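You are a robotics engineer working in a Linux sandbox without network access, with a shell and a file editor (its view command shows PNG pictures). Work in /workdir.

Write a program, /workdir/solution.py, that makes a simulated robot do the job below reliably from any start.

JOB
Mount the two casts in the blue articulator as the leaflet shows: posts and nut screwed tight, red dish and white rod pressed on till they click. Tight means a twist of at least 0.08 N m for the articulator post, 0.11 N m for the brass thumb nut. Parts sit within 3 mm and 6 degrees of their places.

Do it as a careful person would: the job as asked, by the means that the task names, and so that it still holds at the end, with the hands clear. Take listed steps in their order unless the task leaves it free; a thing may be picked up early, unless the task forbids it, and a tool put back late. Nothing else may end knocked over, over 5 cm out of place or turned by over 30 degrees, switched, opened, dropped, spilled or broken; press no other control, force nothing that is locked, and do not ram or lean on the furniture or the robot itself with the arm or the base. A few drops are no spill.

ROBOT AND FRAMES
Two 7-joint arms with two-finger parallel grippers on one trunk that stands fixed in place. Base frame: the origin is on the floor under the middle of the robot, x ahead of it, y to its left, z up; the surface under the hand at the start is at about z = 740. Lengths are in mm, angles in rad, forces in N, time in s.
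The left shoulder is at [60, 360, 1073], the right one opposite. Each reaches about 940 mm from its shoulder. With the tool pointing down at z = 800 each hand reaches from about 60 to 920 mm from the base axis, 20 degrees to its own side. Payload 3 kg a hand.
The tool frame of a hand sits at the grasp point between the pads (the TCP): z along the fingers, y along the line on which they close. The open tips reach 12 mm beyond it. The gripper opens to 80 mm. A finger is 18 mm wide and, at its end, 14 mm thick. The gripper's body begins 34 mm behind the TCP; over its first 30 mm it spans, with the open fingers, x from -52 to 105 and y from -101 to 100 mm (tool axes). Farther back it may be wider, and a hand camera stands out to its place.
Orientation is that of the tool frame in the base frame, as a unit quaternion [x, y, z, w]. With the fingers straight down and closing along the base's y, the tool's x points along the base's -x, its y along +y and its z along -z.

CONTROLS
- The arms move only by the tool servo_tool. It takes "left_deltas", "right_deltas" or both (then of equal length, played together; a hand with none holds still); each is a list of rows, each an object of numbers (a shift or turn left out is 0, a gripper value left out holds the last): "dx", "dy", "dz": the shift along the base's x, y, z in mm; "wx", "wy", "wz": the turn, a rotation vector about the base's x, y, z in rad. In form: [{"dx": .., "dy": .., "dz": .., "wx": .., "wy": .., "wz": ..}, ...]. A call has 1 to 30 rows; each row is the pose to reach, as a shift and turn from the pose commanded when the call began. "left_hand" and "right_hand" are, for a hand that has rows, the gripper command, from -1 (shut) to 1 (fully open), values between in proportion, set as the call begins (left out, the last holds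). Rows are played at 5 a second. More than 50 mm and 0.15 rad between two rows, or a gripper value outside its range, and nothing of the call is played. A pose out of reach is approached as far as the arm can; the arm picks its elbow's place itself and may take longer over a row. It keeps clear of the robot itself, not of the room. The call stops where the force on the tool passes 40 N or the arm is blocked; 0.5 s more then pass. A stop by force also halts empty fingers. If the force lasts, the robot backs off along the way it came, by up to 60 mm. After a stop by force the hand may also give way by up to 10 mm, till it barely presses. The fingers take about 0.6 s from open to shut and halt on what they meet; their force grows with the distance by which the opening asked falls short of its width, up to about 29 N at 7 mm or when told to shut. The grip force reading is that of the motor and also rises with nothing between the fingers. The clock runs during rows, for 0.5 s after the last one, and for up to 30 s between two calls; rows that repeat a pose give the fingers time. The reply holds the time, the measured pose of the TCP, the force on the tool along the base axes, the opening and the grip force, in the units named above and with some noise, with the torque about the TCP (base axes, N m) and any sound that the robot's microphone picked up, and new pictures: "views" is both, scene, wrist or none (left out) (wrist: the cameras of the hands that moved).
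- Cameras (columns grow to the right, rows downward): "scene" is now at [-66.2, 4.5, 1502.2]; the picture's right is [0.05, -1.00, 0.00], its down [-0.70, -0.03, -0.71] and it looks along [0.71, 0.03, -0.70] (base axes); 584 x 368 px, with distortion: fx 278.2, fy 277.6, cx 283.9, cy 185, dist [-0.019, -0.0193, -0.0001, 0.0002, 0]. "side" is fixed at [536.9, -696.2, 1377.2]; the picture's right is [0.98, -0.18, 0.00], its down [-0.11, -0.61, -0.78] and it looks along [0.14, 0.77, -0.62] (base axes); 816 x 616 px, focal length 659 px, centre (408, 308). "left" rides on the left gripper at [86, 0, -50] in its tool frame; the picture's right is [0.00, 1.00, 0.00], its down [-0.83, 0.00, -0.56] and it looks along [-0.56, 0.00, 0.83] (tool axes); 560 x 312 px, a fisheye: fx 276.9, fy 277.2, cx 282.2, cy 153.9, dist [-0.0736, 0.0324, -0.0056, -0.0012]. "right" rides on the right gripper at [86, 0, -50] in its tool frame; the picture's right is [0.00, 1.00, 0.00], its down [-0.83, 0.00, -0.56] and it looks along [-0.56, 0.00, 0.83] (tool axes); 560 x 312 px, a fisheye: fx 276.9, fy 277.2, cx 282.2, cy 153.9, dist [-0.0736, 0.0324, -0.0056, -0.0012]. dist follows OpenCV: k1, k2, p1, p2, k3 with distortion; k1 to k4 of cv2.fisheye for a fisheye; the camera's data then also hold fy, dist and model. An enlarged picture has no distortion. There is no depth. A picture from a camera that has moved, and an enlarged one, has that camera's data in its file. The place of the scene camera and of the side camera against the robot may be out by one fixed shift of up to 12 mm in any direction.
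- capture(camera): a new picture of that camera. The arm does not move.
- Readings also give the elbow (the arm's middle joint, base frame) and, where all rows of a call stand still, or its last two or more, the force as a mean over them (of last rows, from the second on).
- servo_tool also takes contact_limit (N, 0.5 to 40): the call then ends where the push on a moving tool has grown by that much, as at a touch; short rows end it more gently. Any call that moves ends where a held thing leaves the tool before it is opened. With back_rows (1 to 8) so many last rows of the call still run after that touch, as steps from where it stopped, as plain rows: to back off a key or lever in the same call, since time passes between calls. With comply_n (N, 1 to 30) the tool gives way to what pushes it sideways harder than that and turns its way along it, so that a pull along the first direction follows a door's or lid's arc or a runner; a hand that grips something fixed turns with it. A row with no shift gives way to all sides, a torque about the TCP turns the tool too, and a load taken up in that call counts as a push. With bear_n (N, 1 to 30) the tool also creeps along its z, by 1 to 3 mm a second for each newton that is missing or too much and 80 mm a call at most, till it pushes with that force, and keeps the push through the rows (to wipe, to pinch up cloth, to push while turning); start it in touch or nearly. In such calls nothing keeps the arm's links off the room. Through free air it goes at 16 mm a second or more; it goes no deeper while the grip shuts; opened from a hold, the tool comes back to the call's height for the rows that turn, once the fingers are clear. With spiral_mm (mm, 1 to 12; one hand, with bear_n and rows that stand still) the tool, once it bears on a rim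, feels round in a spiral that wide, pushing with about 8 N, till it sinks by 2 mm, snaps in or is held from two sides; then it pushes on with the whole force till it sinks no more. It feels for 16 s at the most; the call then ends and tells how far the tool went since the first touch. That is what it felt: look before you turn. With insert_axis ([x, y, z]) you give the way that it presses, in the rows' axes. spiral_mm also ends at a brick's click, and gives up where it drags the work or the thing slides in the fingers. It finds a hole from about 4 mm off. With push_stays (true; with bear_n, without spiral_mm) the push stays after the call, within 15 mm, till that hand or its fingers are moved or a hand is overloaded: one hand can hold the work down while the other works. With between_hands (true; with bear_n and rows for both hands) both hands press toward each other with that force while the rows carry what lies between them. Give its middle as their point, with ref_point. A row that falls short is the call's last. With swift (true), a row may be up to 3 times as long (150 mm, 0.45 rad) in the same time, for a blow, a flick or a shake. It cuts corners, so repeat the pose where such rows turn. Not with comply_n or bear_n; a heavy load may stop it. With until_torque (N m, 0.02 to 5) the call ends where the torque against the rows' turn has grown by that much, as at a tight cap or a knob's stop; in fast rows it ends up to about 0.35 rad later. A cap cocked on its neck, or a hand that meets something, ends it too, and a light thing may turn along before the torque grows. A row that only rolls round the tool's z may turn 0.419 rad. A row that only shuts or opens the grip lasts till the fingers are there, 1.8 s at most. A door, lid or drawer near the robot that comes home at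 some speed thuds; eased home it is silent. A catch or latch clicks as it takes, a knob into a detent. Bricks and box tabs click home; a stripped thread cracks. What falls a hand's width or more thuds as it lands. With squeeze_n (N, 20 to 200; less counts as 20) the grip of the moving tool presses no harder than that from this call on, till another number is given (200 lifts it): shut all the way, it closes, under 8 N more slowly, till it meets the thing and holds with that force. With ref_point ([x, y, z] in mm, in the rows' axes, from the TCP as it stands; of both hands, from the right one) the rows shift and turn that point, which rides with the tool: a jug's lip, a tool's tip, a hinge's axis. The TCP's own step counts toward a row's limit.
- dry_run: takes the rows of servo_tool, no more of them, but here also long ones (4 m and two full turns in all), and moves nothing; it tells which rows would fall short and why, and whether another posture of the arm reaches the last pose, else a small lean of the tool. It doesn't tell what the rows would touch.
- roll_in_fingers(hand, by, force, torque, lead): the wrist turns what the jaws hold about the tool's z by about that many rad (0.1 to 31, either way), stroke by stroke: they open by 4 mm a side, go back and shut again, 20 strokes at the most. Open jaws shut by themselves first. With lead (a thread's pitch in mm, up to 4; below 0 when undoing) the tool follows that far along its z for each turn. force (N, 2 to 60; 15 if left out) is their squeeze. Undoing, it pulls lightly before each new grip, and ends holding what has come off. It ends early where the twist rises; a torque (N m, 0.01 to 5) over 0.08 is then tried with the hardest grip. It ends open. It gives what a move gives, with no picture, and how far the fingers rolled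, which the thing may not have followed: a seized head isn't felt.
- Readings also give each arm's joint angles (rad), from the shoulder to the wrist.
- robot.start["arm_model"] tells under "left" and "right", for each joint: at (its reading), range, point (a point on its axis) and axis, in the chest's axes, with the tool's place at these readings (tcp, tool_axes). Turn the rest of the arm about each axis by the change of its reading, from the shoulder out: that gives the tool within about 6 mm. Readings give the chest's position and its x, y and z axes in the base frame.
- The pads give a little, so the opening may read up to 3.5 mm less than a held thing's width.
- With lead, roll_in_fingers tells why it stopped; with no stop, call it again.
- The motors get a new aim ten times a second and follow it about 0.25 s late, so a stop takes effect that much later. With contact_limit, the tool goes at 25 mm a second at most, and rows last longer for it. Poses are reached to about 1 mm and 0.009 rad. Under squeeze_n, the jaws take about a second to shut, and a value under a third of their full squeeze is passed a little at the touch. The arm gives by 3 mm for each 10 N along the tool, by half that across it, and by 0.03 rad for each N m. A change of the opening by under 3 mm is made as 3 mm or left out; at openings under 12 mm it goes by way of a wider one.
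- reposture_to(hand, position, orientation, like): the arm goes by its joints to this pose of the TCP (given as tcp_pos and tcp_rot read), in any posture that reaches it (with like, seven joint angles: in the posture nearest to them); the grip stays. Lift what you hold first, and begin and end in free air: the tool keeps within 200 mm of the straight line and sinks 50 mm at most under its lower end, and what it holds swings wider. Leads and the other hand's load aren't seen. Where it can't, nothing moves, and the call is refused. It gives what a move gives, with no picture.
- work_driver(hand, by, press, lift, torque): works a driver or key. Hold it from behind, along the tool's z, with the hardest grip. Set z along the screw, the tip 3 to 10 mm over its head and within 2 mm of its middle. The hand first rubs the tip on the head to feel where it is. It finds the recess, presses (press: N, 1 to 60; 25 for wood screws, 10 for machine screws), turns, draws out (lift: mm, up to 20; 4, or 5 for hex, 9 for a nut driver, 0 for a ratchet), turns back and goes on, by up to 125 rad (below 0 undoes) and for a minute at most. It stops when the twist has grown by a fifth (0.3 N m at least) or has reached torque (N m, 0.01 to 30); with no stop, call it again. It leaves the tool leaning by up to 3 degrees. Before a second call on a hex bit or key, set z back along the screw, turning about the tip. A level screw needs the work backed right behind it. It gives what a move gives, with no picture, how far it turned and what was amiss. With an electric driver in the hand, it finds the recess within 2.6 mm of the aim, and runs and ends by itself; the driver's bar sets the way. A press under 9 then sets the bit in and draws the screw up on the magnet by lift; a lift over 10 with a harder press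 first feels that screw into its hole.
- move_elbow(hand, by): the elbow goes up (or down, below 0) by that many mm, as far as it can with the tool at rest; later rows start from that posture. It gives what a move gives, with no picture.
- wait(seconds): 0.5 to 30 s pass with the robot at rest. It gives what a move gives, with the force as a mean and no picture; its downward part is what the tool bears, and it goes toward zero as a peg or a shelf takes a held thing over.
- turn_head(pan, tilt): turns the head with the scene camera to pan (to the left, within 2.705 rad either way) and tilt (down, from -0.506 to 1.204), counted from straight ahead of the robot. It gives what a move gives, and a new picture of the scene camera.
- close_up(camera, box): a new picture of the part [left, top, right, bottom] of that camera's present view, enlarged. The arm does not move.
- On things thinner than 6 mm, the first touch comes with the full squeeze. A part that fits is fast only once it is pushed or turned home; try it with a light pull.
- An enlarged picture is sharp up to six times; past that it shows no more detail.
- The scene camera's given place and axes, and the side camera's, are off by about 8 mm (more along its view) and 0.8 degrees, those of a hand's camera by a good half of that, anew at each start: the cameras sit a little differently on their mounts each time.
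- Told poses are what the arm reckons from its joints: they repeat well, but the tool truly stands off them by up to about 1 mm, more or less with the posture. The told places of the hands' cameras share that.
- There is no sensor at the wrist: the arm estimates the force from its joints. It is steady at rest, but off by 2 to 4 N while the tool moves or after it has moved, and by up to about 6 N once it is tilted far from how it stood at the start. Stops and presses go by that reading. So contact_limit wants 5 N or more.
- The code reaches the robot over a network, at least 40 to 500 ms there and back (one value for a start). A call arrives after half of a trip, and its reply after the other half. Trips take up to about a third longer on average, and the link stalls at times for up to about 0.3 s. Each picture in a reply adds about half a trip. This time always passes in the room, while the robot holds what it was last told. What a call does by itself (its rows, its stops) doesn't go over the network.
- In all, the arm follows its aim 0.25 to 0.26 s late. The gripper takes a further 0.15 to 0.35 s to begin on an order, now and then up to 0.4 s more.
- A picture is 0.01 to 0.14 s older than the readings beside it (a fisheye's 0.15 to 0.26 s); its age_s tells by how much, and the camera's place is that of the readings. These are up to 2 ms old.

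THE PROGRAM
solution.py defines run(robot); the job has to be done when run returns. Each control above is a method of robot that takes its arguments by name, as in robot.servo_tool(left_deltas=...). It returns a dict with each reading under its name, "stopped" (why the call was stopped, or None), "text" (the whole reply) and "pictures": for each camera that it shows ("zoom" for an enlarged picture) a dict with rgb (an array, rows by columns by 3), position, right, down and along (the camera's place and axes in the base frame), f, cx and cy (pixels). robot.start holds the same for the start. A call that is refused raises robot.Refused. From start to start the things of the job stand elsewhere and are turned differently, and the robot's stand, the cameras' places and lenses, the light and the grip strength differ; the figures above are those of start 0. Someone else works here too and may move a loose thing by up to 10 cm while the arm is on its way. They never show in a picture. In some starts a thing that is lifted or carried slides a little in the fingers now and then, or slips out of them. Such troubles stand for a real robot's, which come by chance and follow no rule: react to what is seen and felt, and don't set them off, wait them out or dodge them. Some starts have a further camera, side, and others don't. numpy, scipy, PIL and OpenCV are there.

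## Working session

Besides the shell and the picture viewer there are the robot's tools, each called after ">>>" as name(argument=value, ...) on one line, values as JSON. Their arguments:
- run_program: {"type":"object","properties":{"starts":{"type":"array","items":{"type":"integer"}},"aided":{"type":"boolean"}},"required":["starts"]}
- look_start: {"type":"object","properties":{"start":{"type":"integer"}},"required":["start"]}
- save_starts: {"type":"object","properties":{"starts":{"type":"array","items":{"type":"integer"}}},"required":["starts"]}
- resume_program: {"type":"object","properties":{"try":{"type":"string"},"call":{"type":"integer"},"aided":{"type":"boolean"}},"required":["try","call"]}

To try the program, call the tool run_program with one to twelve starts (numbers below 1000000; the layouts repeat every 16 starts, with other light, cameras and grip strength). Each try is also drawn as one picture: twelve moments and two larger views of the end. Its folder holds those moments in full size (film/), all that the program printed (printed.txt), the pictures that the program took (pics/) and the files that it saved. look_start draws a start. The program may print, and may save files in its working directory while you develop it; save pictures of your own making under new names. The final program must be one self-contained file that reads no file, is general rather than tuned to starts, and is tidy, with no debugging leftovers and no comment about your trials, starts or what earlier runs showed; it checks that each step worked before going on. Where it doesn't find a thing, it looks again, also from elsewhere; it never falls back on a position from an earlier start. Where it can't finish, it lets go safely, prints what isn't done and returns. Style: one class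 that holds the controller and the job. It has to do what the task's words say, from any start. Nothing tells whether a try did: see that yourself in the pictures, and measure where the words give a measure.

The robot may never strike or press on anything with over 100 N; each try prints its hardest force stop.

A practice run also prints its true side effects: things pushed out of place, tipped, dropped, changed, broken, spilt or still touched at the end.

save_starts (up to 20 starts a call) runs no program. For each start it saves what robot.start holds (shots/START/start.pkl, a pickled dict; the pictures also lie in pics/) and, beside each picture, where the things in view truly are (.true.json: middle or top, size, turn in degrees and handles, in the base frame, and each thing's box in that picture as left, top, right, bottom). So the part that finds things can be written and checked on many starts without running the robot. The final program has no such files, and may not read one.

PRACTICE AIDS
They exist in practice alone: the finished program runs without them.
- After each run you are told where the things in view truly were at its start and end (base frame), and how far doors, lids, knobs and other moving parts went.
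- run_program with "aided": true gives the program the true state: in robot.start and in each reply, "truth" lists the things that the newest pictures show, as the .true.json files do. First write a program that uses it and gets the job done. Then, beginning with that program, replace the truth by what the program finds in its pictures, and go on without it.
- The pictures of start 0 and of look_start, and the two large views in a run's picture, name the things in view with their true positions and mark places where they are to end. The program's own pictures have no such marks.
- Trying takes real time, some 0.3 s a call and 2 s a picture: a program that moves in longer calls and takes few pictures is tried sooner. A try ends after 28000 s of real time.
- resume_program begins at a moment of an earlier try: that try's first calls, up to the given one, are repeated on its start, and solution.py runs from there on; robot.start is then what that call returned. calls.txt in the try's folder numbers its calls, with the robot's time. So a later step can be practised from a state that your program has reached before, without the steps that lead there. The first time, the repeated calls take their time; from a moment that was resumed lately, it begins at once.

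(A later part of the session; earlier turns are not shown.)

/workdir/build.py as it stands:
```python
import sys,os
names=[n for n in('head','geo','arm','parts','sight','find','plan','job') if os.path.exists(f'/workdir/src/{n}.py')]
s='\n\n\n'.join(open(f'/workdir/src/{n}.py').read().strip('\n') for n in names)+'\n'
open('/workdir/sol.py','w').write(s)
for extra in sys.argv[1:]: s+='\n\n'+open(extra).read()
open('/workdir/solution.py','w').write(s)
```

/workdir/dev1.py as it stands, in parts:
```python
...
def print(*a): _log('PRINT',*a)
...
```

```bash
cd /workdir && python build.py && rm -rf src_v6 && cp -r src src_v6 && python -c "import solution" && awk 'length>120' solution.py | wc -l; md5sum solution.py
```

```text
0
13c709f372cee5b3ac377a35c1837d9c  solution.py
```

>>> run_program(starts=[84,85,86,87,88,89,90,91])

```text
start 84: the program ran to its end; ended at 1342 s after 457 calls; force stops 0; side effects: none; picture: runs/030_start84/film.png
truly, at the start (base frame, mm): blue articulator frame middle [737.0, -74.0, 755.0], turned -88.0 degrees; black mounting plate middle [652.0, 73.0, 754.0], turned -90.0 degrees; yellow lower cast middle [652.0, 160.0, 769.0], turned -90.0 degrees; purple bite record middle [642.0, 262.0, 753.0], turned -2.0 degrees; green upper cast middle [748.0, 243.0, 769.0], turned 89.0 degrees; orange mounting plate middle [750.0, 157.0, 765.0], turned -90.0 degrees; blue articulator bow middle [715.0, -377.0, 765.0], turned -92.0 degrees; guide pin middle [730.0, -254.0, 819.0], turned -90.0 degrees; articulator post middle [702.0, -204.0, 800.0], turned -90.0 degrees; articulator post middle [764.0, -204.0, 800.0], turned -90.0 degrees; red guide dish middle [813.0, 270.0, 746.0], turned 66.0 degrees; brass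 thumb nut middle [612.0, -229.0, 755.0], turned 156.0 degrees; white rest rod middle [664.0, -246.0, 755.0], turned -55.0 degrees; grey cast board middle [700.0, 165.0, 744.0], turned -90.0 degrees; address label middle [659.0, -530.0, 815.0], turned -90.0 degrees; folded teal t-shirt middle [694.0, 432.0, 792.0], turned -90.0 degrees
truly, at the end (base frame, mm): blue articulator frame middle [669.0, -76.0, 755.0], turned -88.0 degrees; black mounting plate middle [675.0, -76.0, 764.0], turned 92.0 degrees; yellow lower cast middle [673.0, -77.0, 787.0], turned -89.0 degrees; purple bite record middle [664.0, -76.0, 810.0], turned -90.0 degrees; green upper cast middle [673.0, -76.0, 833.0], turned -91.0 degrees; orange mounting plate middle [675.0, -77.0, 867.0], turned -91.0 degrees; blue articulator bow middle [670.0, -77.0, 868.0], turned -89.0 degrees; guide pin middle [601.0, -78.0, 839.0], turned -91.0 degrees; articulator post middle [738.0, -19.0, 811.0], turned -81.0 degrees; articulator post middle [741.0, -129.0, 811.0], turned -115.0 degrees; red guide dish middle [601.0, -78.0, 764.0], turned 92.0 degrees; brass thumb nut middle [675.0, -77.0, 880.0], turned 134.0 degrees; white rest rod middle [723.0, -76.0, 895.0], turned -48.0 degrees; address label middle [659.0, -530.0, 815.0], turned -90.0 degrees; label feeder middle [691.0, -530.0, 777.0], turned -90.0 degrees; folded teal t-shirt middle [693.0, 435.0, 792.0], turned -90.0 degrees
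black plate: the black plate slipped out of the fingers
red dish: the dish slipped out of the fingers
bow: the bow slipped out of the fingers
white rod: the rod isn't where it was
The casts are mounted.

start 85: the program ran to its end; ended at 1256 s after 428 calls; force stops 0; side effects: none; picture: runs/030_start85/film.png
truly, at the start (base frame, mm): blue articulator frame middle [750.0, -20.0, 755.0], turned -90.0 degrees; black mounting plate middle [652.0, 123.0, 754.0], turned -90.0 degrees; yellow lower cast middle [652.0, 210.0, 769.0], turned -90.0 degrees; purple bite record middle [649.0, 303.0, 753.0], turned -90.0 degrees; green upper cast middle [792.0, 267.0, 767.0], turned 180.0 degrees; orange mounting plate middle [750.0, 207.0, 765.0], turned -90.0 degrees; blue articulator bow middle [701.0, -310.0, 765.0], turned -90.0 degrees; guide pin middle [728.0, -203.0, 819.0], turned -90.0 degrees; articulator post middle [700.0, -155.0, 800.0], turned -90.0 degrees; articulator post middle [762.0, -155.0, 800.0], turned -90.0 degrees; red guide dish middle [750.0, 123.0, 754.0], turned -90.0 degrees; brass thumb nut middle [595.0, -185.0, 749.0], turned -73.0 degrees; white rest rod middle [682.0, -207.0, 755.0], turned 154.0 degrees; grey cast board middle [700.0, 215.0, 744.0], turned -90.0 degrees; wooden parts board middle [700.0, -255.0, 765.0], turned -90.0 degrees; address label middle [659.0, -480.0, 815.0], turned -90.0 degrees
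truly, at the end (base frame, mm): blue articulator frame middle [666.0, -18.0, 755.0], turned -90.0 degrees; black mounting plate middle [673.0, -18.0, 764.0], turned -91.0 degrees; yellow lower cast middle [670.0, -18.0, 787.0], turned -91.0 degrees; purple bite record middle [661.0, -17.0, 810.0], turned -91.0 degrees; green upper cast middle [669.0, -17.0, 833.0], turned -91.0 degrees; orange mounting plate middle [672.0, -18.0, 867.0], turned -91.0 degrees; blue articulator bow middle [667.0, -18.0, 868.0], turned -89.0 degrees; guide pin middle [599.0, -19.0, 839.0], turned -85.0 degrees; articulator post middle [736.0, 37.0, 811.0], turned -59.0 degrees; articulator post middle [736.0, -73.0, 811.0], turned -117.0 degrees; red guide dish middle [598.0, -18.0, 764.0], turned -90.0 degrees; brass thumb nut middle [672.0, -18.0, 880.0], turned -92.0 degrees; white rest rod middle [721.0, -17.0, 895.0], turned 96.0 degrees; address label middle [659.0, -480.0, 815.0], turned -90.0 degrees; folded teal t-shirt middle [694.0, 482.0, 792.0], turned -90.0 degrees; label feeder middle [691.0, -480.0, 777.0], turned -90.0 degrees
upper cast: the fingers didn't get hold of the upper cast
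white rod: a part had to be moved first
The casts are mounted.

start 86: the program ran to its end; ended at 1151 s after 378 calls; force stops 0; side effects: none; picture: runs/030_start86/film.png
truly, at the start (base frame, mm): blue articulator frame middle [750.0, 80.0, 755.0], turned -90.0 degrees; black mounting plate middle [652.0, 223.0, 754.0], turned -90.0 degrees; yellow lower cast middle [652.0, 310.0, 769.0], turned -90.0 degrees; purple bite record middle [649.0, 403.0, 753.0], turned -90.0 degrees; green upper cast middle [752.0, 403.0, 769.0], turned -90.0 degrees; orange mounting plate middle [750.0, 307.0, 765.0], turned -90.0 degrees; blue articulator bow middle [692.0, -198.0, 765.0], turned -94.0 degrees; guide pin middle [726.0, -93.0, 819.0], turned -94.0 degrees; articulator post middle [701.0, -43.0, 800.0], turned -94.0 degrees; articulator post middle [763.0, -47.0, 800.0], turned -94.0 degrees; red guide dish middle [815.0, 371.0, 746.0], turned -104.0 degrees; brass thumb nut middle [616.0, -60.0, 755.0], turned -117.0 degrees; white rest rod middle [684.0, -88.0, 755.0], turned -139.0 degrees; grey cast board middle [700.0, 315.0, 744.0], turned -90.0 degrees; address label middle [659.0, -380.0, 815.0], turned -90.0 degrees; wooden parts board middle [695.0, -143.0, 765.0], turned -94.0 degrees
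truly, at the end (base frame, mm): blue articulator frame middle [702.0, 81.0, 755.0], turned -90.0 degrees; black mounting plate middle [708.0, 81.0, 764.0], turned -90.0 degrees; yellow lower cast middle [705.0, 82.0, 787.0], turned -91.0 degrees; purple bite record middle [697.0, 82.0, 810.0], turned -92.0 degrees; green upper cast middle [705.0, 81.0, 833.0], turned -93.0 degrees; orange mounting plate middle [707.0, 81.0, 867.0], turned -93.0 degrees; blue articulator bow middle [703.0, 81.0, 868.0], turned -91.0 degrees; guide pin middle [634.0, 81.0, 839.0], turned -91.0 degrees; articulator post middle [772.0, 136.0, 811.0], turned -91.0 degrees; articulator post middle [772.0, 26.0, 810.0], turned -93.0 degrees; red guide dish middle [634.0, 82.0, 764.0], turned -105.0 degrees; brass thumb nut middle [707.0, 81.0, 880.0], turned -137.0 degrees; white rest rod middle [756.0, 80.0, 895.0], turned 109.0 degrees; folded teal t-shirt middle [694.0, 582.0, 792.0], turned -90.0 degrees; address label middle [659.0, -380.0, 815.0], turned -90.0 degrees; folded teal t-shirt middle [695.0, 583.0, 771.0], turned -89.0 degrees
The casts are mounted.

start 87: the program ran to its end; ended at 1213 s after 380 calls; force stops 0; side effects: none; picture: runs/030_start87/film.png
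truly, at the start (base frame, mm): blue articulator frame middle [785.0, -31.0, 755.0], turned -91.0 degrees; black mounting plate middle [669.0, 122.0, 754.0], turned 20.0 degrees; yellow lower cast middle [702.0, 210.0, 769.0], turned -90.0 degrees; purple bite record middle [699.0, 303.0, 753.0], turned -90.0 degrees; green upper cast middle [802.0, 303.0, 769.0], turned -90.0 degrees; orange mounting plate middle [800.0, 207.0, 765.0], turned -90.0 degrees; blue articulator bow middle [750.0, -310.0, 765.0], turned -90.0 degrees; guide pin middle [778.0, -203.0, 819.0], turned -90.0 degrees; articulator post middle [750.0, -155.0, 800.0], turned -90.0 degrees; articulator post middle [812.0, -155.0, 800.0], turned -90.0 degrees; red guide dish middle [800.0, 123.0, 754.0], turned -90.0 degrees; brass thumb nut middle [666.0, -150.0, 755.0], turned 127.0 degrees; white rest rod middle [733.0, -209.0, 755.0], turned -78.0 degrees; grey cast board middle [750.0, 215.0, 744.0], turned -90.0 degrees; address label middle [709.0, -480.0, 815.0], turned -90.0 degrees; wooden parts board middle [750.0, -255.0, 765.0], turned -90.0 degrees
truly, at the end (base frame, mm): blue articulator frame middle [674.0, -30.0, 755.0], turned -90.0 degrees; black mounting plate middle [680.0, -30.0, 764.0], turned 90.0 degrees; yellow lower cast middle [678.0, -29.0, 787.0], turned -91.0 degrees; purple bite record middle [669.0, -29.0, 810.0], turned -91.0 degrees; green upper cast middle [677.0, -30.0, 833.0], turned -92.0 degrees; orange mounting plate middle [679.0, -30.0, 867.0], turned -92.0 degrees; blue articulator bow middle [674.0, -30.0, 868.0], turned -90.0 degrees; guide pin middle [605.0, -31.0, 839.0], turned -95.0 degrees; articulator post middle [745.0, 25.0, 811.0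], turned -57.0 degrees; articulator post middle [744.0, -85.0, 810.0], turned -120.0 degrees; red guide dish middle [606.0, -29.0, 764.0], turned -61.0 degrees; brass thumb nut middle [679.0, -30.0, 880.0], turned 42.0 degrees; white rest rod middle [727.0, -30.0, 895.0], turned -131.0 degrees; address label middle [709.0, -480.0, 815.0], turned -90.0 degrees; folded teal t-shirt middle [744.0, 482.0, 792.0], turned -90.0 degrees; label feeder middle [741.0, -480.0, 777.0], turned -90.0 degrees
The casts are mounted.

start 88: the program ran to its end; ended at 1170 s after 367 calls; force stops 0; side effects: none; picture: runs/030_start88/film.png
truly, at the start (base frame, mm): blue articulator frame middle [733.0, 70.0, 755.0], turned -88.0 degrees; black mounting plate middle [652.0, 223.0, 754.0], turned -90.0 degrees; yellow lower cast middle [652.0, 310.0, 769.0], turned -90.0 degrees; purple bite record middle [649.0, 403.0, 753.0], turned -90.0 degrees; green upper cast middle [815.0, 407.0, 764.0], turned -90.0 degrees; orange mounting plate middle [750.0, 307.0, 765.0], turned -90.0 degrees; blue articulator bow middle [701.0, -210.0, 765.0], turned -90.0 degrees; guide pin middle [728.0, -103.0, 819.0], turned -90.0 degrees; articulator post middle [700.0, -55.0, 800.0], turned -90.0 degrees; articulator post middle [762.0, -55.0, 800.0], turned -90.0 degrees; red guide dish middle [750.0, 223.0, 754.0], turned -90.0 degrees; brass thumb nut middle [597.0, -38.0, 751.0], turned 82.0 degrees; white rest rod middle [681.0, -99.0, 755.0], turned -136.0 degrees; address label middle [659.0, -380.0, 815.0], turned -90.0 degrees; grey cast board middle [700.0, 315.0, 744.0], turned -90.0 degrees; label feeder middle [691.0, -380.0, 777.0], turned -90.0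 degrees
truly, at the end (base frame, mm): blue articulator frame middle [693.0, 69.0, 755.0], turned -89.0 degrees; black mounting plate middle [699.0, 69.0, 764.0], turned -89.0 degrees; yellow lower cast middle [696.0, 69.0, 787.0], turned -89.0 degrees; purple bite record middle [688.0, 69.0, 810.0], turned -90.0 degrees; green upper cast middle [696.0, 69.0, 833.0], turned -91.0 degrees; orange mounting plate middle [698.0, 69.0, 867.0], turned -91.0 degrees; blue articulator bow middle [693.0, 69.0, 868.0], turned -89.0 degrees; guide pin middle [625.0, 68.0, 839.0], turned -84.0 degrees; articulator post middle [762.0, 125.0, 811.0], turned -88.0 degrees; articulator post middle [764.0, 15.0, 811.0], turned -85.0 degrees; red guide dish middle [625.0, 68.0, 764.0], turned -90.0 degrees; brass thumb nut middle [698.0, 69.0, 880.0], turned 42.0 degrees; white rest rod middle [747.0, 70.0, 895.0], turned 114.0 degrees; folded teal t-shirt middle [694.0, 582.0, 792.0], turned -90.0 degrees; address label middle [659.0, -380.0, 815.0], turned -90.0 degrees; folded teal t-shirt middle [695.0, 583.0, 771.0], turned -89.0 degrees
The casts are mounted.

start 89: the program ran to its end; ended at 1210 s after 379 calls; force stops 0; side effects: none; picture: runs/030_start89/film.png
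truly, at the start (base frame, mm): blue articulator frame middle [750.0, 30.0, 755.0], turned -90.0 degrees; black mounting plate middle [609.0, 171.0, 754.0], turned -16.0 degrees; yellow lower cast middle [652.0, 260.0, 769.0], turned -90.0 degrees; purple bite record middle [649.0, 353.0, 753.0], turned -90.0 degrees; green upper cast middle [761.0, 339.0, 769.0], turned -22.0 degrees; orange mounting plate middle [750.0, 257.0, 765.0], turned -90.0 degrees; blue articulator bow middle [700.0, -260.0, 765.0], turned -90.0 degrees; guide pin middle [728.0, -153.0, 819.0], turned -90.0 degrees; articulator post middle [700.0, -105.0, 800.0], turned -90.0 degrees; articulator post middle [762.0, -105.0, 800.0], turned -90.0 degrees; red guide dish middle [750.0, 173.0, 754.0], turned -90.0 degrees; brass thumb nut middle [619.0, -81.0, 755.0], turned 58.0 degrees; white rest rod middle [642.0, -150.0, 755.0], turned -80.0 degrees; address label middle [659.0, -430.0, 815.0], turned -90.0 degrees; label feeder middle [691.0, -430.0, 777.0], turned -90.0 degrees; wooden parts board middle [700.0, -205.0, 765.0], turned -90.0 degrees
truly, at the end (base frame, mm): blue articulator frame middle [653.0, 31.0, 755.0], turned -90.0 degrees; black mounting plate middle [658.0, 31.0, 764.0], turned -90.0 degrees; yellow lower cast middle [656.0, 32.0, 787.0], turned -90.0 degrees; purple bite record middle [648.0, 32.0, 810.0], turned -92.0 degrees; green upper cast middle [656.0, 31.0, 833.0], turned -92.0 degrees; orange mounting plate middle [659.0, 30.0, 867.0], turned -92.0 degrees; blue articulator bow middle [654.0, 30.0, 868.0], turned -90.0 degrees; guide pin middle [585.0, 31.0, 839.0], turned -104.0 degrees; articulator post middle [722.0, 86.0, 811.0], turned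 -88.0 degrees; articulator post middle [723.0, -24.0, 811.0], turned -116.0 degrees; red guide dish middle [585.0, 31.0, 764.0], turned -90.0 degrees; brass thumb nut middle [659.0, 30.0, 880.0], turned -31.0 degrees; white rest rod middle [707.0, 30.0, 895.0], turned 56.0 degrees; address label middle [659.0, -430.0, 815.0], turned -90.0 degrees; folded teal t-shirt middle [694.0, 532.0, 792.0], turned -90.0 degrees; folded teal t-shirt middle [695.0, 533.0, 771.0], turned -89.0 degrees
The casts are mounted.

start 90: the program ran to its end; ended at 1228 s after 382 calls; force stops 0; side effects: none; picture: runs/030_start90/film.png
truly, at the start (base frame, mm): blue articulator frame middle [750.0, 80.0, 755.0], turned -90.0 degrees; black mounting plate middle [652.0, 223.0, 754.0], turned -90.0 degrees; yellow lower cast middle [652.0, 310.0, 769.0], turned -90.0 degrees; purple bite record middle [649.0, 403.0, 753.0], turned -90.0 degrees; green upper cast middle [736.0, 399.0, 769.0], turned 67.0 degrees; orange mounting plate middle [750.0, 307.0, 765.0], turned -90.0 degrees; blue articulator bow middle [693.0, -212.0, 760.0], turned 177.0 degrees; guide pin middle [728.0, -104.0, 819.0], turned -90.0 degrees; articulator post middle [700.0, -55.0, 800.0], turned -90.0 degrees; articulator post middle [762.0, -55.0, 800.0], turned -90.0 degrees; red guide dish middle [750.0, 223.0, 754.0], turned -90.0 degrees; brass thumb nut middle [625.0, -30.0, 755.0], turned 140.0 degrees; white rest rod middle [632.0, -94.0, 755.0], turned -62.0 degrees; address label middle [659.0, -380.0, 815.0], turned -90.0 degrees; grey cast board middle [700.0, 315.0, 744.0], turned -90.0 degrees; label feeder middle [691.0, -380.0, 777.0], turned -90.0 degrees
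truly, at the end (base frame, mm): blue articulator frame middle [661.0, 80.0, 755.0], turned -90.0 degrees; black mounting plate middle [666.0, 81.0, 764.0], turned -90.0 degrees; yellow lower cast middle [664.0, 80.0, 787.0], turned -91.0 degrees; purple bite record middle [655.0, 81.0, 810.0], turned -91.0 degrees; green upper cast middle [664.0, 80.0, 833.0], turned -92.0 degrees; orange mounting plate middle [667.0, 80.0, 867.0], turned -92.0 degrees; blue articulator bow middle [662.0, 80.0, 868.0], turned -90.0 degrees; guide pin middle [593.0, 80.0, 839.0], turned -95.0 degrees; articulator post middle [731.0, 136.0, 811.0], turned -88.0 degrees; articulator post middle [731.0, 26.0, 811.0], turned -86.0 degrees; red guide dish middle [593.0, 80.0, 764.0], turned -90.0 degrees; brass thumb nut middle [667.0, 80.0, 880.0], turned 54.0 degrees; white rest rod middle [715.0, 80.0, 895.0], turned 80.0 degrees; folded teal t-shirt middle [694.0, 582.0, 792.0], turned -90.0 degrees; address label middle [659.0, -380.0, 815.0], turned -90.0 degrees; folded teal t-shirt middle [695.0, 583.0, 771.0], turned -89.0 degrees
The casts are mounted.

start 91: the program ran to its end; ended at 1109 s after 378 calls; force stops 0; side effects: none; picture: runs/030_start91/film.png
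truly, at the start (base frame, mm): blue articulator frame middle [750.0, 130.0, 755.0], turned -90.0 degrees; black mounting plate middle [675.0, 270.0, 754.0], turned -92.0 degrees; yellow lower cast middle [678.0, 357.0, 769.0], turned -92.0 degrees; purple bite record middle [663.0, 453.0, 753.0], turned 99.0 degrees; green upper cast middle [782.0, 446.0, 769.0], turned -92.0 degrees; orange mounting plate middle [776.0, 350.0, 765.0], turned -92.0 degrees; blue articulator bow middle [700.0, -160.0, 765.0], turned -90.0 degrees; guide pin middle [728.0, -53.0, 819.0], turned -90.0 degrees; articulator post middle [700.0, -5.0, 800.0], turned -90.0 degrees; articulator post middle [762.0, -5.0, 800.0], turned -90.0 degrees; red guide dish middle [773.0, 266.0, 754.0], turned -92.0 degrees; brass thumb nut middle [650.0, 4.0, 755.0], turned 103.0 degrees; white rest rod middle [645.0, -70.0, 770.0], turned -90.0 degrees; address label middle [659.0, -330.0, 815.0], turned -90.0 degrees; label feeder middle [691.0, -330.0, 777.0], turned -90.0 degrees; wooden parts board middle [700.0, -105.0, 765.0], turned -90.0 degrees
truly, at the end (base frame, mm): blue articulator frame middle [683.0, 131.0, 755.0], turned -90.0 degrees; black mounting plate middle [690.0, 131.0, 764.0], turned -91.0 degrees; yellow lower cast middle [687.0, 132.0, 787.0], turned -92.0 degrees; purple bite record middle [678.0, 132.0, 810.0], turned -92.0 degrees; green upper cast middle [687.0, 131.0, 833.0], turned -92.0 degrees; orange mounting plate middle [690.0, 131.0, 867.0], turned -92.0 degrees; blue articulator bow middle [685.0, 131.0, 868.0], turned -90.0 degrees; guide pin middle [617.0, 131.0, 839.0], turned -90.0 degrees; articulator post middle [754.0, 186.0, 810.0], turned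 -30.0 degrees; articulator post middle [753.0, 76.0, 810.0], turned -90.0 degrees; red guide dish middle [615.0, 131.0, 764.0], turned -93.0 degrees; brass thumb nut middle [690.0, 131.0, 880.0], turned 130.0 degrees; white rest rod middle [738.0, 132.0, 895.0], turned -91.0 degrees; folded teal t-shirt middle [694.0, 632.0, 792.0], turned -90.0 degrees; folded teal t-shirt middle [695.0, 633.0, 771.0], turned -89.0 degrees; address label middle [659.0, -330.0, 815.0], turned -90.0 degrees
The casts are mounted.
```

```bash
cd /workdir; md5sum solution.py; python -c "
from PIL import Image
im=Image.open('runs/030_start87/film.png'); print(im.size)"; grep -n "^PERIOD" -A3 src/parts.py
```

```text
13c709f372cee5b3ac377a35c1837d9c  solution.py
(1280, 1000)
101:PERIOD = {**dict.fromkeys(MODELS, 360), "black plate": 180, "orange plate": 180, "cast board": 180,
102-          **dict.fromkeys(("dish", "nut", "fallen pin", *SLENDER), 0)}
103-
104-
```

View /workdir/runs/030_start87/film.png

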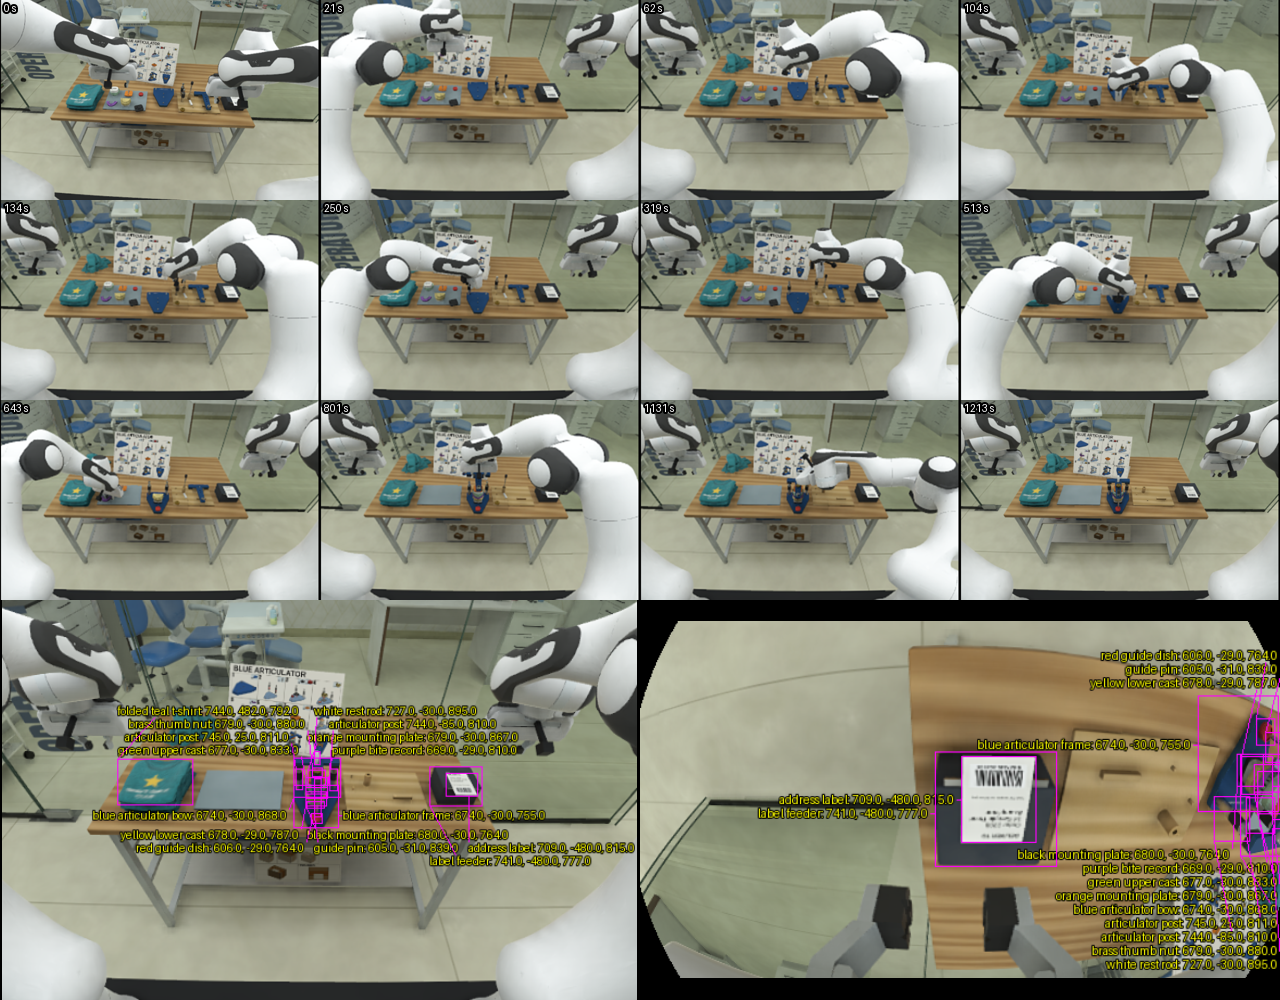

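```bash
cd /workdir && md5sum solution.py && wc solution.py && grep -n -i -E "truth|pickle|open\(|start [0-9]|trial|debug|TODO" solution.py | head
```

```text
13c709f372cee5b3ac377a35c1837d9c  solution.py
  2360  14839 118862 solution.py
```

>>> run_program(starts=[92,93,94,95,96,97,98,99])

```text
start 92: the program ran to its end; ended at 1329 s after 393 calls; force stops 0; side effects: none; picture: runs/031_start92/film.png
truly, at the start (base frame, mm): blue articulator frame middle [740.0, 22.0, 755.0], turned -86.0 degrees; black mounting plate middle [652.0, 173.0, 754.0], turned -90.0 degrees; yellow lower cast middle [652.0, 260.0, 769.0], turned -90.0 degrees; purple bite record middle [650.0, 367.0, 753.0], turned -7.0 degrees; green upper cast middle [752.0, 353.0, 769.0], turned -90.0 degrees; orange mounting plate middle [750.0, 257.0, 765.0], turned -90.0 degrees; blue articulator bow middle [701.0, -260.0, 765.0], turned -90.0 degrees; guide pin middle [728.0, -153.0, 819.0], turned -90.0 degrees; articulator post middle [700.0, -105.0, 800.0], turned -90.0 degrees; articulator post middle [762.0, -105.0, 800.0], turned -90.0 degrees; red guide dish middle [816.0, 370.0, 746.0], turned -15.0 degrees; brass thumb nut middle [598.0, -81.0, 752.0], turned -72.0 degrees; white rest rod middle [645.0, -170.0, 770.0], turned -90.0 degrees; address label middle [659.0, -430.0, 815.0], turned -90.0 degrees; label feeder middle [691.0, -430.0, 777.0], turned -90.0 degrees; wooden parts board middle [700.0, -205.0, 765.0], turned -90.0 degrees
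truly, at the end (base frame, mm): blue articulator frame middle [690.0, 19.0, 755.0], turned -86.0 degrees; black mounting plate middle [696.0, 20.0, 764.0], turned -86.0 degrees; yellow lower cast middle [693.0, 20.0, 787.0], turned -86.0 degrees; purple bite record middle [685.0, 19.0, 810.0], turned -87.0 degrees; green upper cast middle [693.0, 20.0, 833.0], turned -88.0 degrees; orange mounting plate middle [696.0, 19.0, 867.0], turned -88.0 degrees; blue articulator bow middle [691.0, 19.0, 868.0], turned -86.0 degrees; guide pin middle [623.0, 14.0, 839.0], turned -58.0 degrees; articulator post middle [756.0, 79.0, 811.0], turned -82.0 degrees; articulator post middle [764.0, -30.0, 811.0], turned 8.0 degrees; red guide dish middle [622.0, 14.0, 764.0], turned -12.0 degrees; brass thumb nut middle [696.0, 19.0, 880.0], turned -85.0 degrees; white rest rod middle [744.0, 22.0, 895.0], turned -85.0 degrees; address label middle [659.0, -430.0, 815.0], turned -90.0 degrees; folded teal t-shirt middle [694.0, 532.0, 792.0], turned -90.0 degrees; folded teal t-shirt middle [695.0, 533.0, 771.0], turned -89.0 degrees
black plate: the black plate isn't where it was
The casts are mounted.

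start 93: the program ran to its end; ended at 1342 s after 418 calls; force stops 0; side effects: none; picture: runs/031_start93/film.png
truly, at the start (base frame, mm): blue articulator frame middle [710.0, 21.0, 755.0], turned -89.0 degrees; black mounting plate middle [652.0, 173.0, 754.0], turned -90.0 degrees; yellow lower cast middle [652.0, 260.0, 769.0], turned -90.0 degrees; purple bite record middle [608.0, 350.0, 753.0], turned 148.0 degrees; green upper cast middle [778.0, 342.0, 769.0], turned -96.0 degrees; orange mounting plate middle [750.0, 257.0, 765.0], turned -90.0 degrees; blue articulator bow middle [660.0, -266.0, 765.0], turned -176.0 degrees; guide pin middle [728.0, -154.0, 819.0], turned -90.0 degrees; articulator post middle [700.0, -105.0, 800.0], turned -90.0 degrees; articulator post middle [762.0, -105.0, 800.0], turned -90.0 degrees; red guide dish middle [750.0, 173.0, 754.0], turned -90.0 degrees; brass thumb nut middle [640.0, -105.0, 755.0], turned -90.0 degrees; white rest rod middle [633.0, -149.0, 755.0], turned 68.0 degrees; address label middle [659.0, -430.0, 815.0], turned -90.0 degrees; label feeder middle [691.0, -430.0, 777.0], turned -90.0 degrees; wooden parts board middle [700.0, -205.0, 765.0], turned -90.0 degrees
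truly, at the end (base frame, mm): blue articulator frame middle [632.0, 21.0, 755.0], turned -90.0 degrees; black mounting plate middle [638.0, 21.0, 764.0], turned -90.0 degrees; yellow lower cast middle [635.0, 21.0, 787.0], turned -91.0 degrees; purple bite record middle [627.0, 21.0, 810.0], turned -91.0 degrees; green upper cast middle [635.0, 20.0, 833.0], turned -92.0 degrees; orange mounting plate middle [638.0, 20.0, 867.0], turned -92.0 degrees; blue articulator bow middle [633.0, 20.0, 868.0], turned -90.0 degrees; guide pin middle [565.0, 19.0, 839.0], turned -91.0 degrees; articulator post middle [702.0, 76.0, 810.0], turned -59.0 degrees; articulator post middle [703.0, -34.0, 811.0], turned -115.0 degrees; red guide dish middle [564.0, 21.0, 764.0], turned -90.0 degrees; brass thumb nut middle [638.0, 20.0, 880.0], turned -116.0 degrees; white rest rod middle [687.0, 20.0, 895.0], turned 79.0 degrees; address label middle [659.0, -430.0, 815.0], turned -90.0 degrees; folded teal t-shirt middle [694.0, 532.0, 792.0], turned -90.0 degrees; folded teal t-shirt middle [695.0, 533.0, 771.0], turned -89.0 degrees
white rod: a part had to be moved first
The casts are mounted.

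start 94: the program ran to its end; ended at 1215 s after 393 calls; force stops 0; side effects: none; picture: runs/031_start94/film.png
truly, at the start (base frame, mm): blue articulator frame middle [742.0, 27.0, 755.0], turned -91.0 degrees; black mounting plate middle [652.0, 173.0, 754.0], turned -90.0 degrees; yellow lower cast middle [652.0, 260.0, 769.0], turned -90.0 degrees; purple bite record middle [649.0, 353.0, 753.0], turned -90.0 degrees; green upper cast middle [719.0, 356.0, 769.0], turned 79.0 degrees; orange mounting plate middle [750.0, 257.0, 765.0], turned -90.0 degrees; blue articulator bow middle [700.0, -260.0, 765.0], turned -90.0 degrees; guide pin middle [728.0, -153.0, 819.0], turned -90.0 degrees; articulator post middle [700.0, -105.0, 800.0], turned -90.0 degrees; articulator post middle [762.0, -105.0, 800.0], turned -90.0 degrees; red guide dish middle [801.0, 338.0, 753.0], turned -72.0 degrees; brass thumb nut middle [613.0, -84.0, 755.0], turned -90.0 degrees; white rest rod middle [669.0, -147.0, 755.0], turned -4.0 degrees; address label middle [659.0, -430.0, 815.0], turned -90.0 degrees; wooden parts board middle [700.0, -205.0, 765.0], turned -90.0 degrees; grey cast board middle [700.0, 265.0, 744.0], turned -90.0 degrees
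truly, at the end (base frame, mm): blue articulator frame middle [634.0, 30.0, 755.0], turned -91.0 degrees; black mounting plate middle [640.0, 30.0, 764.0], turned -91.0 degrees; yellow lower cast middle [637.0, 31.0, 787.0], turned -92.0 degrees; purple bite record middle [629.0, 31.0, 810.0], turned -93.0 degrees; green upper cast middle [637.0, 30.0, 833.0], turned -93.0 degrees; orange mounting plate middle [640.0, 30.0, 867.0], turned -93.0 degrees; blue articulator bow middle [635.0, 30.0, 868.0], turned -91.0 degrees; guide pin middle [566.0, 30.0, 839.0], turned -91.0 degrees; articulator post middle [705.0, 83.0, 811.0], turned -57.0 degrees; articulator post middle [702.0, -27.0, 810.0], turned -91.0 degrees; red guide dish middle [566.0, 32.0, 764.0], turned -72.0 degrees; brass thumb nut middle [640.0, 30.0, 880.0], turned 176.0 degrees; white rest rod middle [688.0, 29.0, 895.0], turned 109.0 degrees; address label middle [659.0, -430.0, 815.0], turned -90.0 degrees; folded teal t-shirt middle [694.0, 532.0, 792.0], turned -90.0 degrees; folded teal t-shirt middle [695.0, 533.0, 771.0], turned -89.0 degrees
The casts are mounted.

start 95: the program ran to its end; ended at 1824 s after 521 calls; force stops 0; side effects: none; picture: runs/031_start95/film.png
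truly, at the start (base frame, mm): blue articulator frame middle [750.0, 80.0, 755.0], turned -90.0 degrees; black mounting plate middle [639.0, 217.0, 754.0], turned -88.0 degrees; yellow lower cast middle [637.0, 304.0, 769.0], turned -88.0 degrees; purple bite record middle [608.0, 387.0, 753.0], turned 149.0 degrees; green upper cast middle [736.0, 387.0, 769.0], turned -158.0 degrees; orange mounting plate middle [734.0, 303.0, 765.0], turned -88.0 degrees; blue articulator bow middle [700.0, -210.0, 765.0], turned -90.0 degrees; guide pin middle [728.0, -103.0, 819.0], turned -90.0 degrees; articulator post middle [700.0, -55.0, 800.0], turned -90.0 degrees; articulator post middle [762.0, -55.0, 800.0], turned -90.0 degrees; red guide dish middle [737.0, 219.0, 754.0], turned -88.0 degrees; brass thumb nut middle [656.0, -39.0, 755.0], turned -138.0 degrees; white rest rod middle [672.0, -104.0, 755.0], turned 113.0 degrees; grey cast board middle [684.0, 310.0, 744.0], turned -88.0 degrees; address label middle [659.0, -380.0, 815.0], turned -90.0 degrees; wooden parts board middle [700.0, -155.0, 765.0], turned -90.0 degrees
truly, at the end (base frame, mm): blue articulator frame middle [652.0, 80.0, 755.0], turned -90.0 degrees; black mounting plate middle [658.0, 81.0, 764.0], turned -90.0 degrees; yellow lower cast middle [655.0, 81.0, 787.0], turned -91.0 degrees; purple bite record middle [647.0, 81.0, 810.0], turned -92.0 degrees; green upper cast middle [655.0, 81.0, 833.0], turned -92.0 degrees; orange mounting plate middle [657.0, 81.0, 867.0], turned -93.0 degrees; blue articulator bow middle [652.0, 82.0, 868.0], turned -91.0 degrees; guide pin middle [728.0, -103.0, 819.0], turned -90.0 degrees; articulator post middle [722.0, 135.0, 810.0], turned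 -89.0 degrees; articulator post middle [722.0, 25.0, 811.0], turned -86.0 degrees; red guide dish middle [584.0, 80.0, 765.0], turned -93.0 degrees; brass thumb nut middle [657.0, 81.0, 880.0], turned -167.0 degrees; white rest rod middle [702.0, 160.0, 747.0], turned 90.0 degrees; folded teal t-shirt middle [694.0, 582.0, 792.0], turned -90.0 degrees; address label middle [659.0, -380.0, 815.0], turned -90.0 degrees; folded teal t-shirt middle [695.0, 583.0, 771.0], turned -89.0 degrees
red dish: the dish isn't where it was
white rod: a part had to be moved first
white rod: the rod slipped out of the fingers
white rod: found no way to take it
white rod: found no way to take it
white rod: found no way to take it
white rod: found no way to take it
white rod: found no way to take it
white rod: found no way to take it
white rod: found no way to take it
white rod: found no way to take it
white rod: found no way to take it
white rod: found no way to take it
Not done: white rod, guide pin.

start 96: the program ran to its end; ended at 1358 s after 387 calls; force stops 0; side effects: none; picture: runs/031_start96/film.png
truly, at the start (base frame, mm): blue articulator frame middle [750.0, 30.0, 755.0], turned -90.0 degrees; black mounting plate middle [671.0, 166.0, 754.0], turned -87.0 degrees; yellow lower cast middle [668.0, 253.0, 769.0], turned -87.0 degrees; purple bite record middle [638.0, 355.0, 753.0], turned 88.0 degrees; green upper cast middle [763.0, 350.0, 769.0], turned -87.0 degrees; orange mounting plate middle [765.0, 254.0, 765.0], turned -87.0 degrees; blue articulator bow middle [691.0, -272.0, 765.0], turned 81.0 degrees; guide pin middle [749.0, -152.0, 819.0], turned -89.0 degrees; articulator post middle [721.0, -103.0, 800.0], turned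 -89.0 degrees; articulator post middle [783.0, -102.0, 800.0], turned -89.0 degrees; red guide dish middle [769.0, 170.0, 754.0], turned -87.0 degrees; brass thumb nut middle [661.0, -104.0, 755.0], turned -89.0 degrees; white rest rod middle [666.0, -141.0, 755.0], turned -60.0 degrees; wooden parts board middle [722.0, -203.0, 765.0], turned -89.0 degrees; grey cast board middle [715.0, 260.0, 744.0], turned -87.0 degrees; address label middle [659.0, -430.0, 815.0], turned -90.0 degrees
truly, at the end (base frame, mm): blue articulator frame middle [651.0, 31.0, 755.0], turned -89.0 degrees; black mounting plate middle [657.0, 31.0, 764.0], turned -90.0 degrees; yellow lower cast middle [654.0, 31.0, 787.0], turned -90.0 degrees; purple bite record middle [646.0, 31.0, 810.0], turned -91.0 degrees; green upper cast middle [654.0, 31.0, 833.0], turned -91.0 degrees; orange mounting plate middle [656.0, 30.0, 867.0], turned -91.0 degrees; blue articulator bow middle [651.0, 30.0, 868.0], turned -89.0 degrees; guide pin middle [583.0, 29.0, 839.0], turned -90.0 degrees; articulator post middle [720.0, 87.0, 810.0], turned -58.0 degrees; articulator post middle [721.0, -23.0, 811.0], turned -86.0 degrees; red guide dish middle [583.0, 30.0, 764.0], turned -89.0 degrees; brass thumb nut middle [656.0, 30.0, 880.0], turned -123.0 degrees; white rest rod middle [705.0, 31.0, 895.0], turned 82.0 degrees; address label middle [659.0, -430.0, 815.0], turned -90.0 degrees; folded teal t-shirt middle [694.0, 532.0, 792.0], turned -90.0 degrees; folded teal t-shirt middle [695.0, 533.0, 771.0], turned -89.0 degrees
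The casts are mounted.

start 97: the program ran to its end; ended at 1170 s after 363 calls; force stops 0; side effects: none; picture: runs/031_start97/film.png
truly, at the start (base frame, mm): blue articulator frame middle [800.0, 130.0, 755.0], turned -90.0 degrees; black mounting plate middle [702.0, 273.0, 754.0], turned -90.0 degrees; yellow lower cast middle [702.0, 360.0, 769.0], turned -90.0 degrees; purple bite record middle [682.0, 448.0, 753.0], turned 154.0 degrees; green upper cast middle [802.0, 453.0, 769.0], turned -90.0 degrees; orange mounting plate middle [800.0, 357.0, 765.0], turned -90.0 degrees; blue articulator bow middle [750.0, -160.0, 765.0], turned -90.0 degrees; guide pin middle [778.0, -53.0, 819.0], turned -90.0 degrees; articulator post middle [750.0, -5.0, 800.0], turned -90.0 degrees; articulator post middle [812.0, -5.0, 800.0], turned -90.0 degrees; red guide dish middle [800.0, 273.0, 754.0], turned -90.0 degrees; brass thumb nut middle [705.0, 21.0, 755.0], turned 47.0 degrees; white rest rod middle [679.0, -48.0, 755.0], turned -126.0 degrees; address label middle [709.0, -330.0, 815.0], turned -90.0 degrees; wooden parts board middle [750.0, -105.0, 765.0], turned -90.0 degrees; label feeder middle [741.0, -330.0, 777.0], turned -90.0 degrees
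truly, at the end (base frame, mm): blue articulator frame middle [678.0, 127.0, 755.0], turned -88.0 degrees; black mounting plate middle [684.0, 128.0, 764.0], turned -89.0 degrees; yellow lower cast middle [681.0, 128.0, 787.0], turned -89.0 degrees; purple bite record middle [673.0, 128.0, 810.0], turned -89.0 degrees; green upper cast middle [681.0, 128.0, 833.0], turned -90.0 degrees; orange mounting plate middle [683.0, 127.0, 867.0], turned -90.0 degrees; blue articulator bow middle [678.0, 127.0, 868.0], turned -88.0 degrees; guide pin middle [609.0, 125.0, 839.0], turned -89.0 degrees; articulator post middle [746.0, 184.0, 811.0], turned -82.0 degrees; articulator post middle [749.0, 74.0, 811.0], turned -86.0 degrees; red guide dish middle [610.0, 125.0, 764.0], turned -88.0 degrees; brass thumb nut middle [683.0, 127.0, 880.0], turned -34.0 degrees; white rest rod middle [732.0, 129.0, 895.0], turned -128.0 degrees; folded teal t-shirt middle [744.0, 632.0, 792.0], turned -90.0 degrees; address label middle [709.0, -330.0, 815.0], turned -90.0 degrees; folded teal t-shirt middle [745.0, 633.0, 771.0], turned -89.0 degrees
The casts are mounted.

start 98: the program ran to its end; ended at 1147 s after 393 calls; force stops 0; side effects: none; picture: runs/031_start98/film.png
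truly, at the start (base frame, mm): blue articulator frame middle [750.0, -20.0, 755.0], turned -90.0 degrees; black mounting plate middle [652.0, 123.0, 754.0], turned -90.0 degrees; yellow lower cast middle [609.0, 201.0, 769.0], turned -103.0 degrees; purple bite record middle [622.0, 304.0, 753.0], turned 125.0 degrees; green upper cast middle [809.0, 282.0, 767.0], turned -158.0 degrees; orange mounting plate middle [750.0, 207.0, 765.0], turned -90.0 degrees; blue articulator bow middle [700.0, -310.0, 765.0], turned -90.0 degrees; guide pin middle [728.0, -203.0, 819.0], turned -90.0 degrees; articulator post middle [700.0, -155.0, 800.0], turned -90.0 degrees; articulator post middle [762.0, -155.0, 800.0], turned -90.0 degrees; red guide dish middle [750.0, 123.0, 754.0], turned -90.0 degrees; brass thumb nut middle [647.0, -119.0, 752.0], turned 21.0 degrees; white rest rod middle [645.0, -220.0, 770.0], turned -90.0 degrees; address label middle [659.0, -480.0, 815.0], turned -90.0 degrees; wooden parts board middle [700.0, -255.0, 765.0], turned -90.0 degrees; grey cast board middle [700.0, 215.0, 744.0], turned -90.0 degrees
truly, at the end (base frame, mm): blue articulator frame middle [671.0, -20.0, 755.0], turned -88.0 degrees; black mounting plate middle [677.0, -19.0, 764.0], turned -88.0 degrees; yellow lower cast middle [674.0, -19.0, 787.0], turned -89.0 degrees; purple bite record middle [666.0, -19.0, 810.0], turned -90.0 degrees; green upper cast middle [675.0, -19.0, 833.0], turned -90.0 degrees; orange mounting plate middle [677.0, -19.0, 867.0], turned -90.0 degrees; blue articulator bow middle [672.0, -19.0, 868.0], turned -88.0 degrees; guide pin middle [604.0, -22.0, 839.0], turned -88.0 degrees; articulator post middle [739.0, 37.0, 810.0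], turned -58.0 degrees; articulator post middle [742.0, -73.0, 810.0], turned -118.0 degrees; red guide dish middle [603.0, -22.0, 764.0], turned -88.0 degrees; brass thumb nut middle [677.0, -19.0, 880.0], turned 4.0 degrees; white rest rod middle [725.0, -17.0, 895.0], turned -90.0 degrees; address label middle [659.0, -480.0, 815.0], turned -90.0 degrees; folded teal t-shirt middle [694.0, 482.0, 792.0], turned -90.0 degrees; label feeder middle [691.0, -480.0, 777.0], turned -90.0 degrees
The casts are mounted.

start 99: the program ran to its end; ended at 1264 s after 410 calls; force stops 0; side effects: none; picture: runs/031_start99/film.png
truly, at the start (base frame, mm): blue articulator frame middle [791.0, 69.0, 755.0], turned -94.0 degrees; black mounting plate middle [701.0, 216.0, 754.0], turned -89.0 degrees; yellow lower cast middle [700.0, 303.0, 769.0], turned -89.0 degrees; purple bite record middle [695.0, 396.0, 753.0], turned -89.0 degrees; green upper cast middle [798.0, 398.0, 769.0], turned -89.0 degrees; orange mounting plate middle [798.0, 302.0, 765.0], turned -89.0 degrees; blue articulator bow middle [750.0, -210.0, 765.0], turned -90.0 degrees; guide pin middle [778.0, -103.0, 819.0], turned -90.0 degrees; articulator post middle [750.0, -55.0, 800.0], turned -90.0 degrees; articulator post middle [812.0, -55.0, 800.0], turned -90.0 degrees; red guide dish middle [799.0, 218.0, 754.0], turned -89.0 degrees; brass thumb nut middle [690.0, -55.0, 755.0], turned -90.0 degrees; white rest rod middle [705.0, -106.0, 755.0], turned 12.0 degrees; address label middle [709.0, -380.0, 815.0], turned -90.0 degrees; label feeder middle [741.0, -380.0, 777.0], turned -90.0 degrees; grey cast board middle [747.0, 309.0, 744.0], turned -89.0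 degrees
truly, at the end (base frame, mm): blue articulator frame middle [683.0, 77.0, 755.0], turned -94.0 degrees; black mounting plate middle [689.0, 77.0, 764.0], turned -95.0 degrees; yellow lower cast middle [686.0, 76.0, 787.0], turned -95.0 degrees; purple bite record middle [678.0, 78.0, 810.0], turned -96.0 degrees; green upper cast middle [686.0, 77.0, 833.0], turned -96.0 degrees; orange mounting plate middle [689.0, 77.0, 867.0], turned -96.0 degrees; blue articulator bow middle [684.0, 77.0, 868.0], turned -94.0 degrees; guide pin middle [616.0, 82.0, 839.0], turned -94.0 degrees; articulator post middle [757.0, 127.0, 811.0], turned -91.0 degrees; articulator post middle [749.0, 17.0, 811.0], turned -91.0 degrees; red guide dish middle [616.0, 82.0, 764.0], turned -93.0 degrees; brass thumb nut middle [689.0, 77.0, 880.0], turned -121.0 degrees; white rest rod middle [738.0, 73.0, 895.0], turned 42.0 degrees; address label middle [709.0, -380.0, 815.0], turned -90.0 degrees; folded teal t-shirt middle [744.0, 582.0, 792.0], turned -90.0 degrees; folded teal t-shirt middle [745.0, 583.0, 771.0], turned -89.0 degrees
white rod: a part had to be moved first
The casts are mounted.
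```

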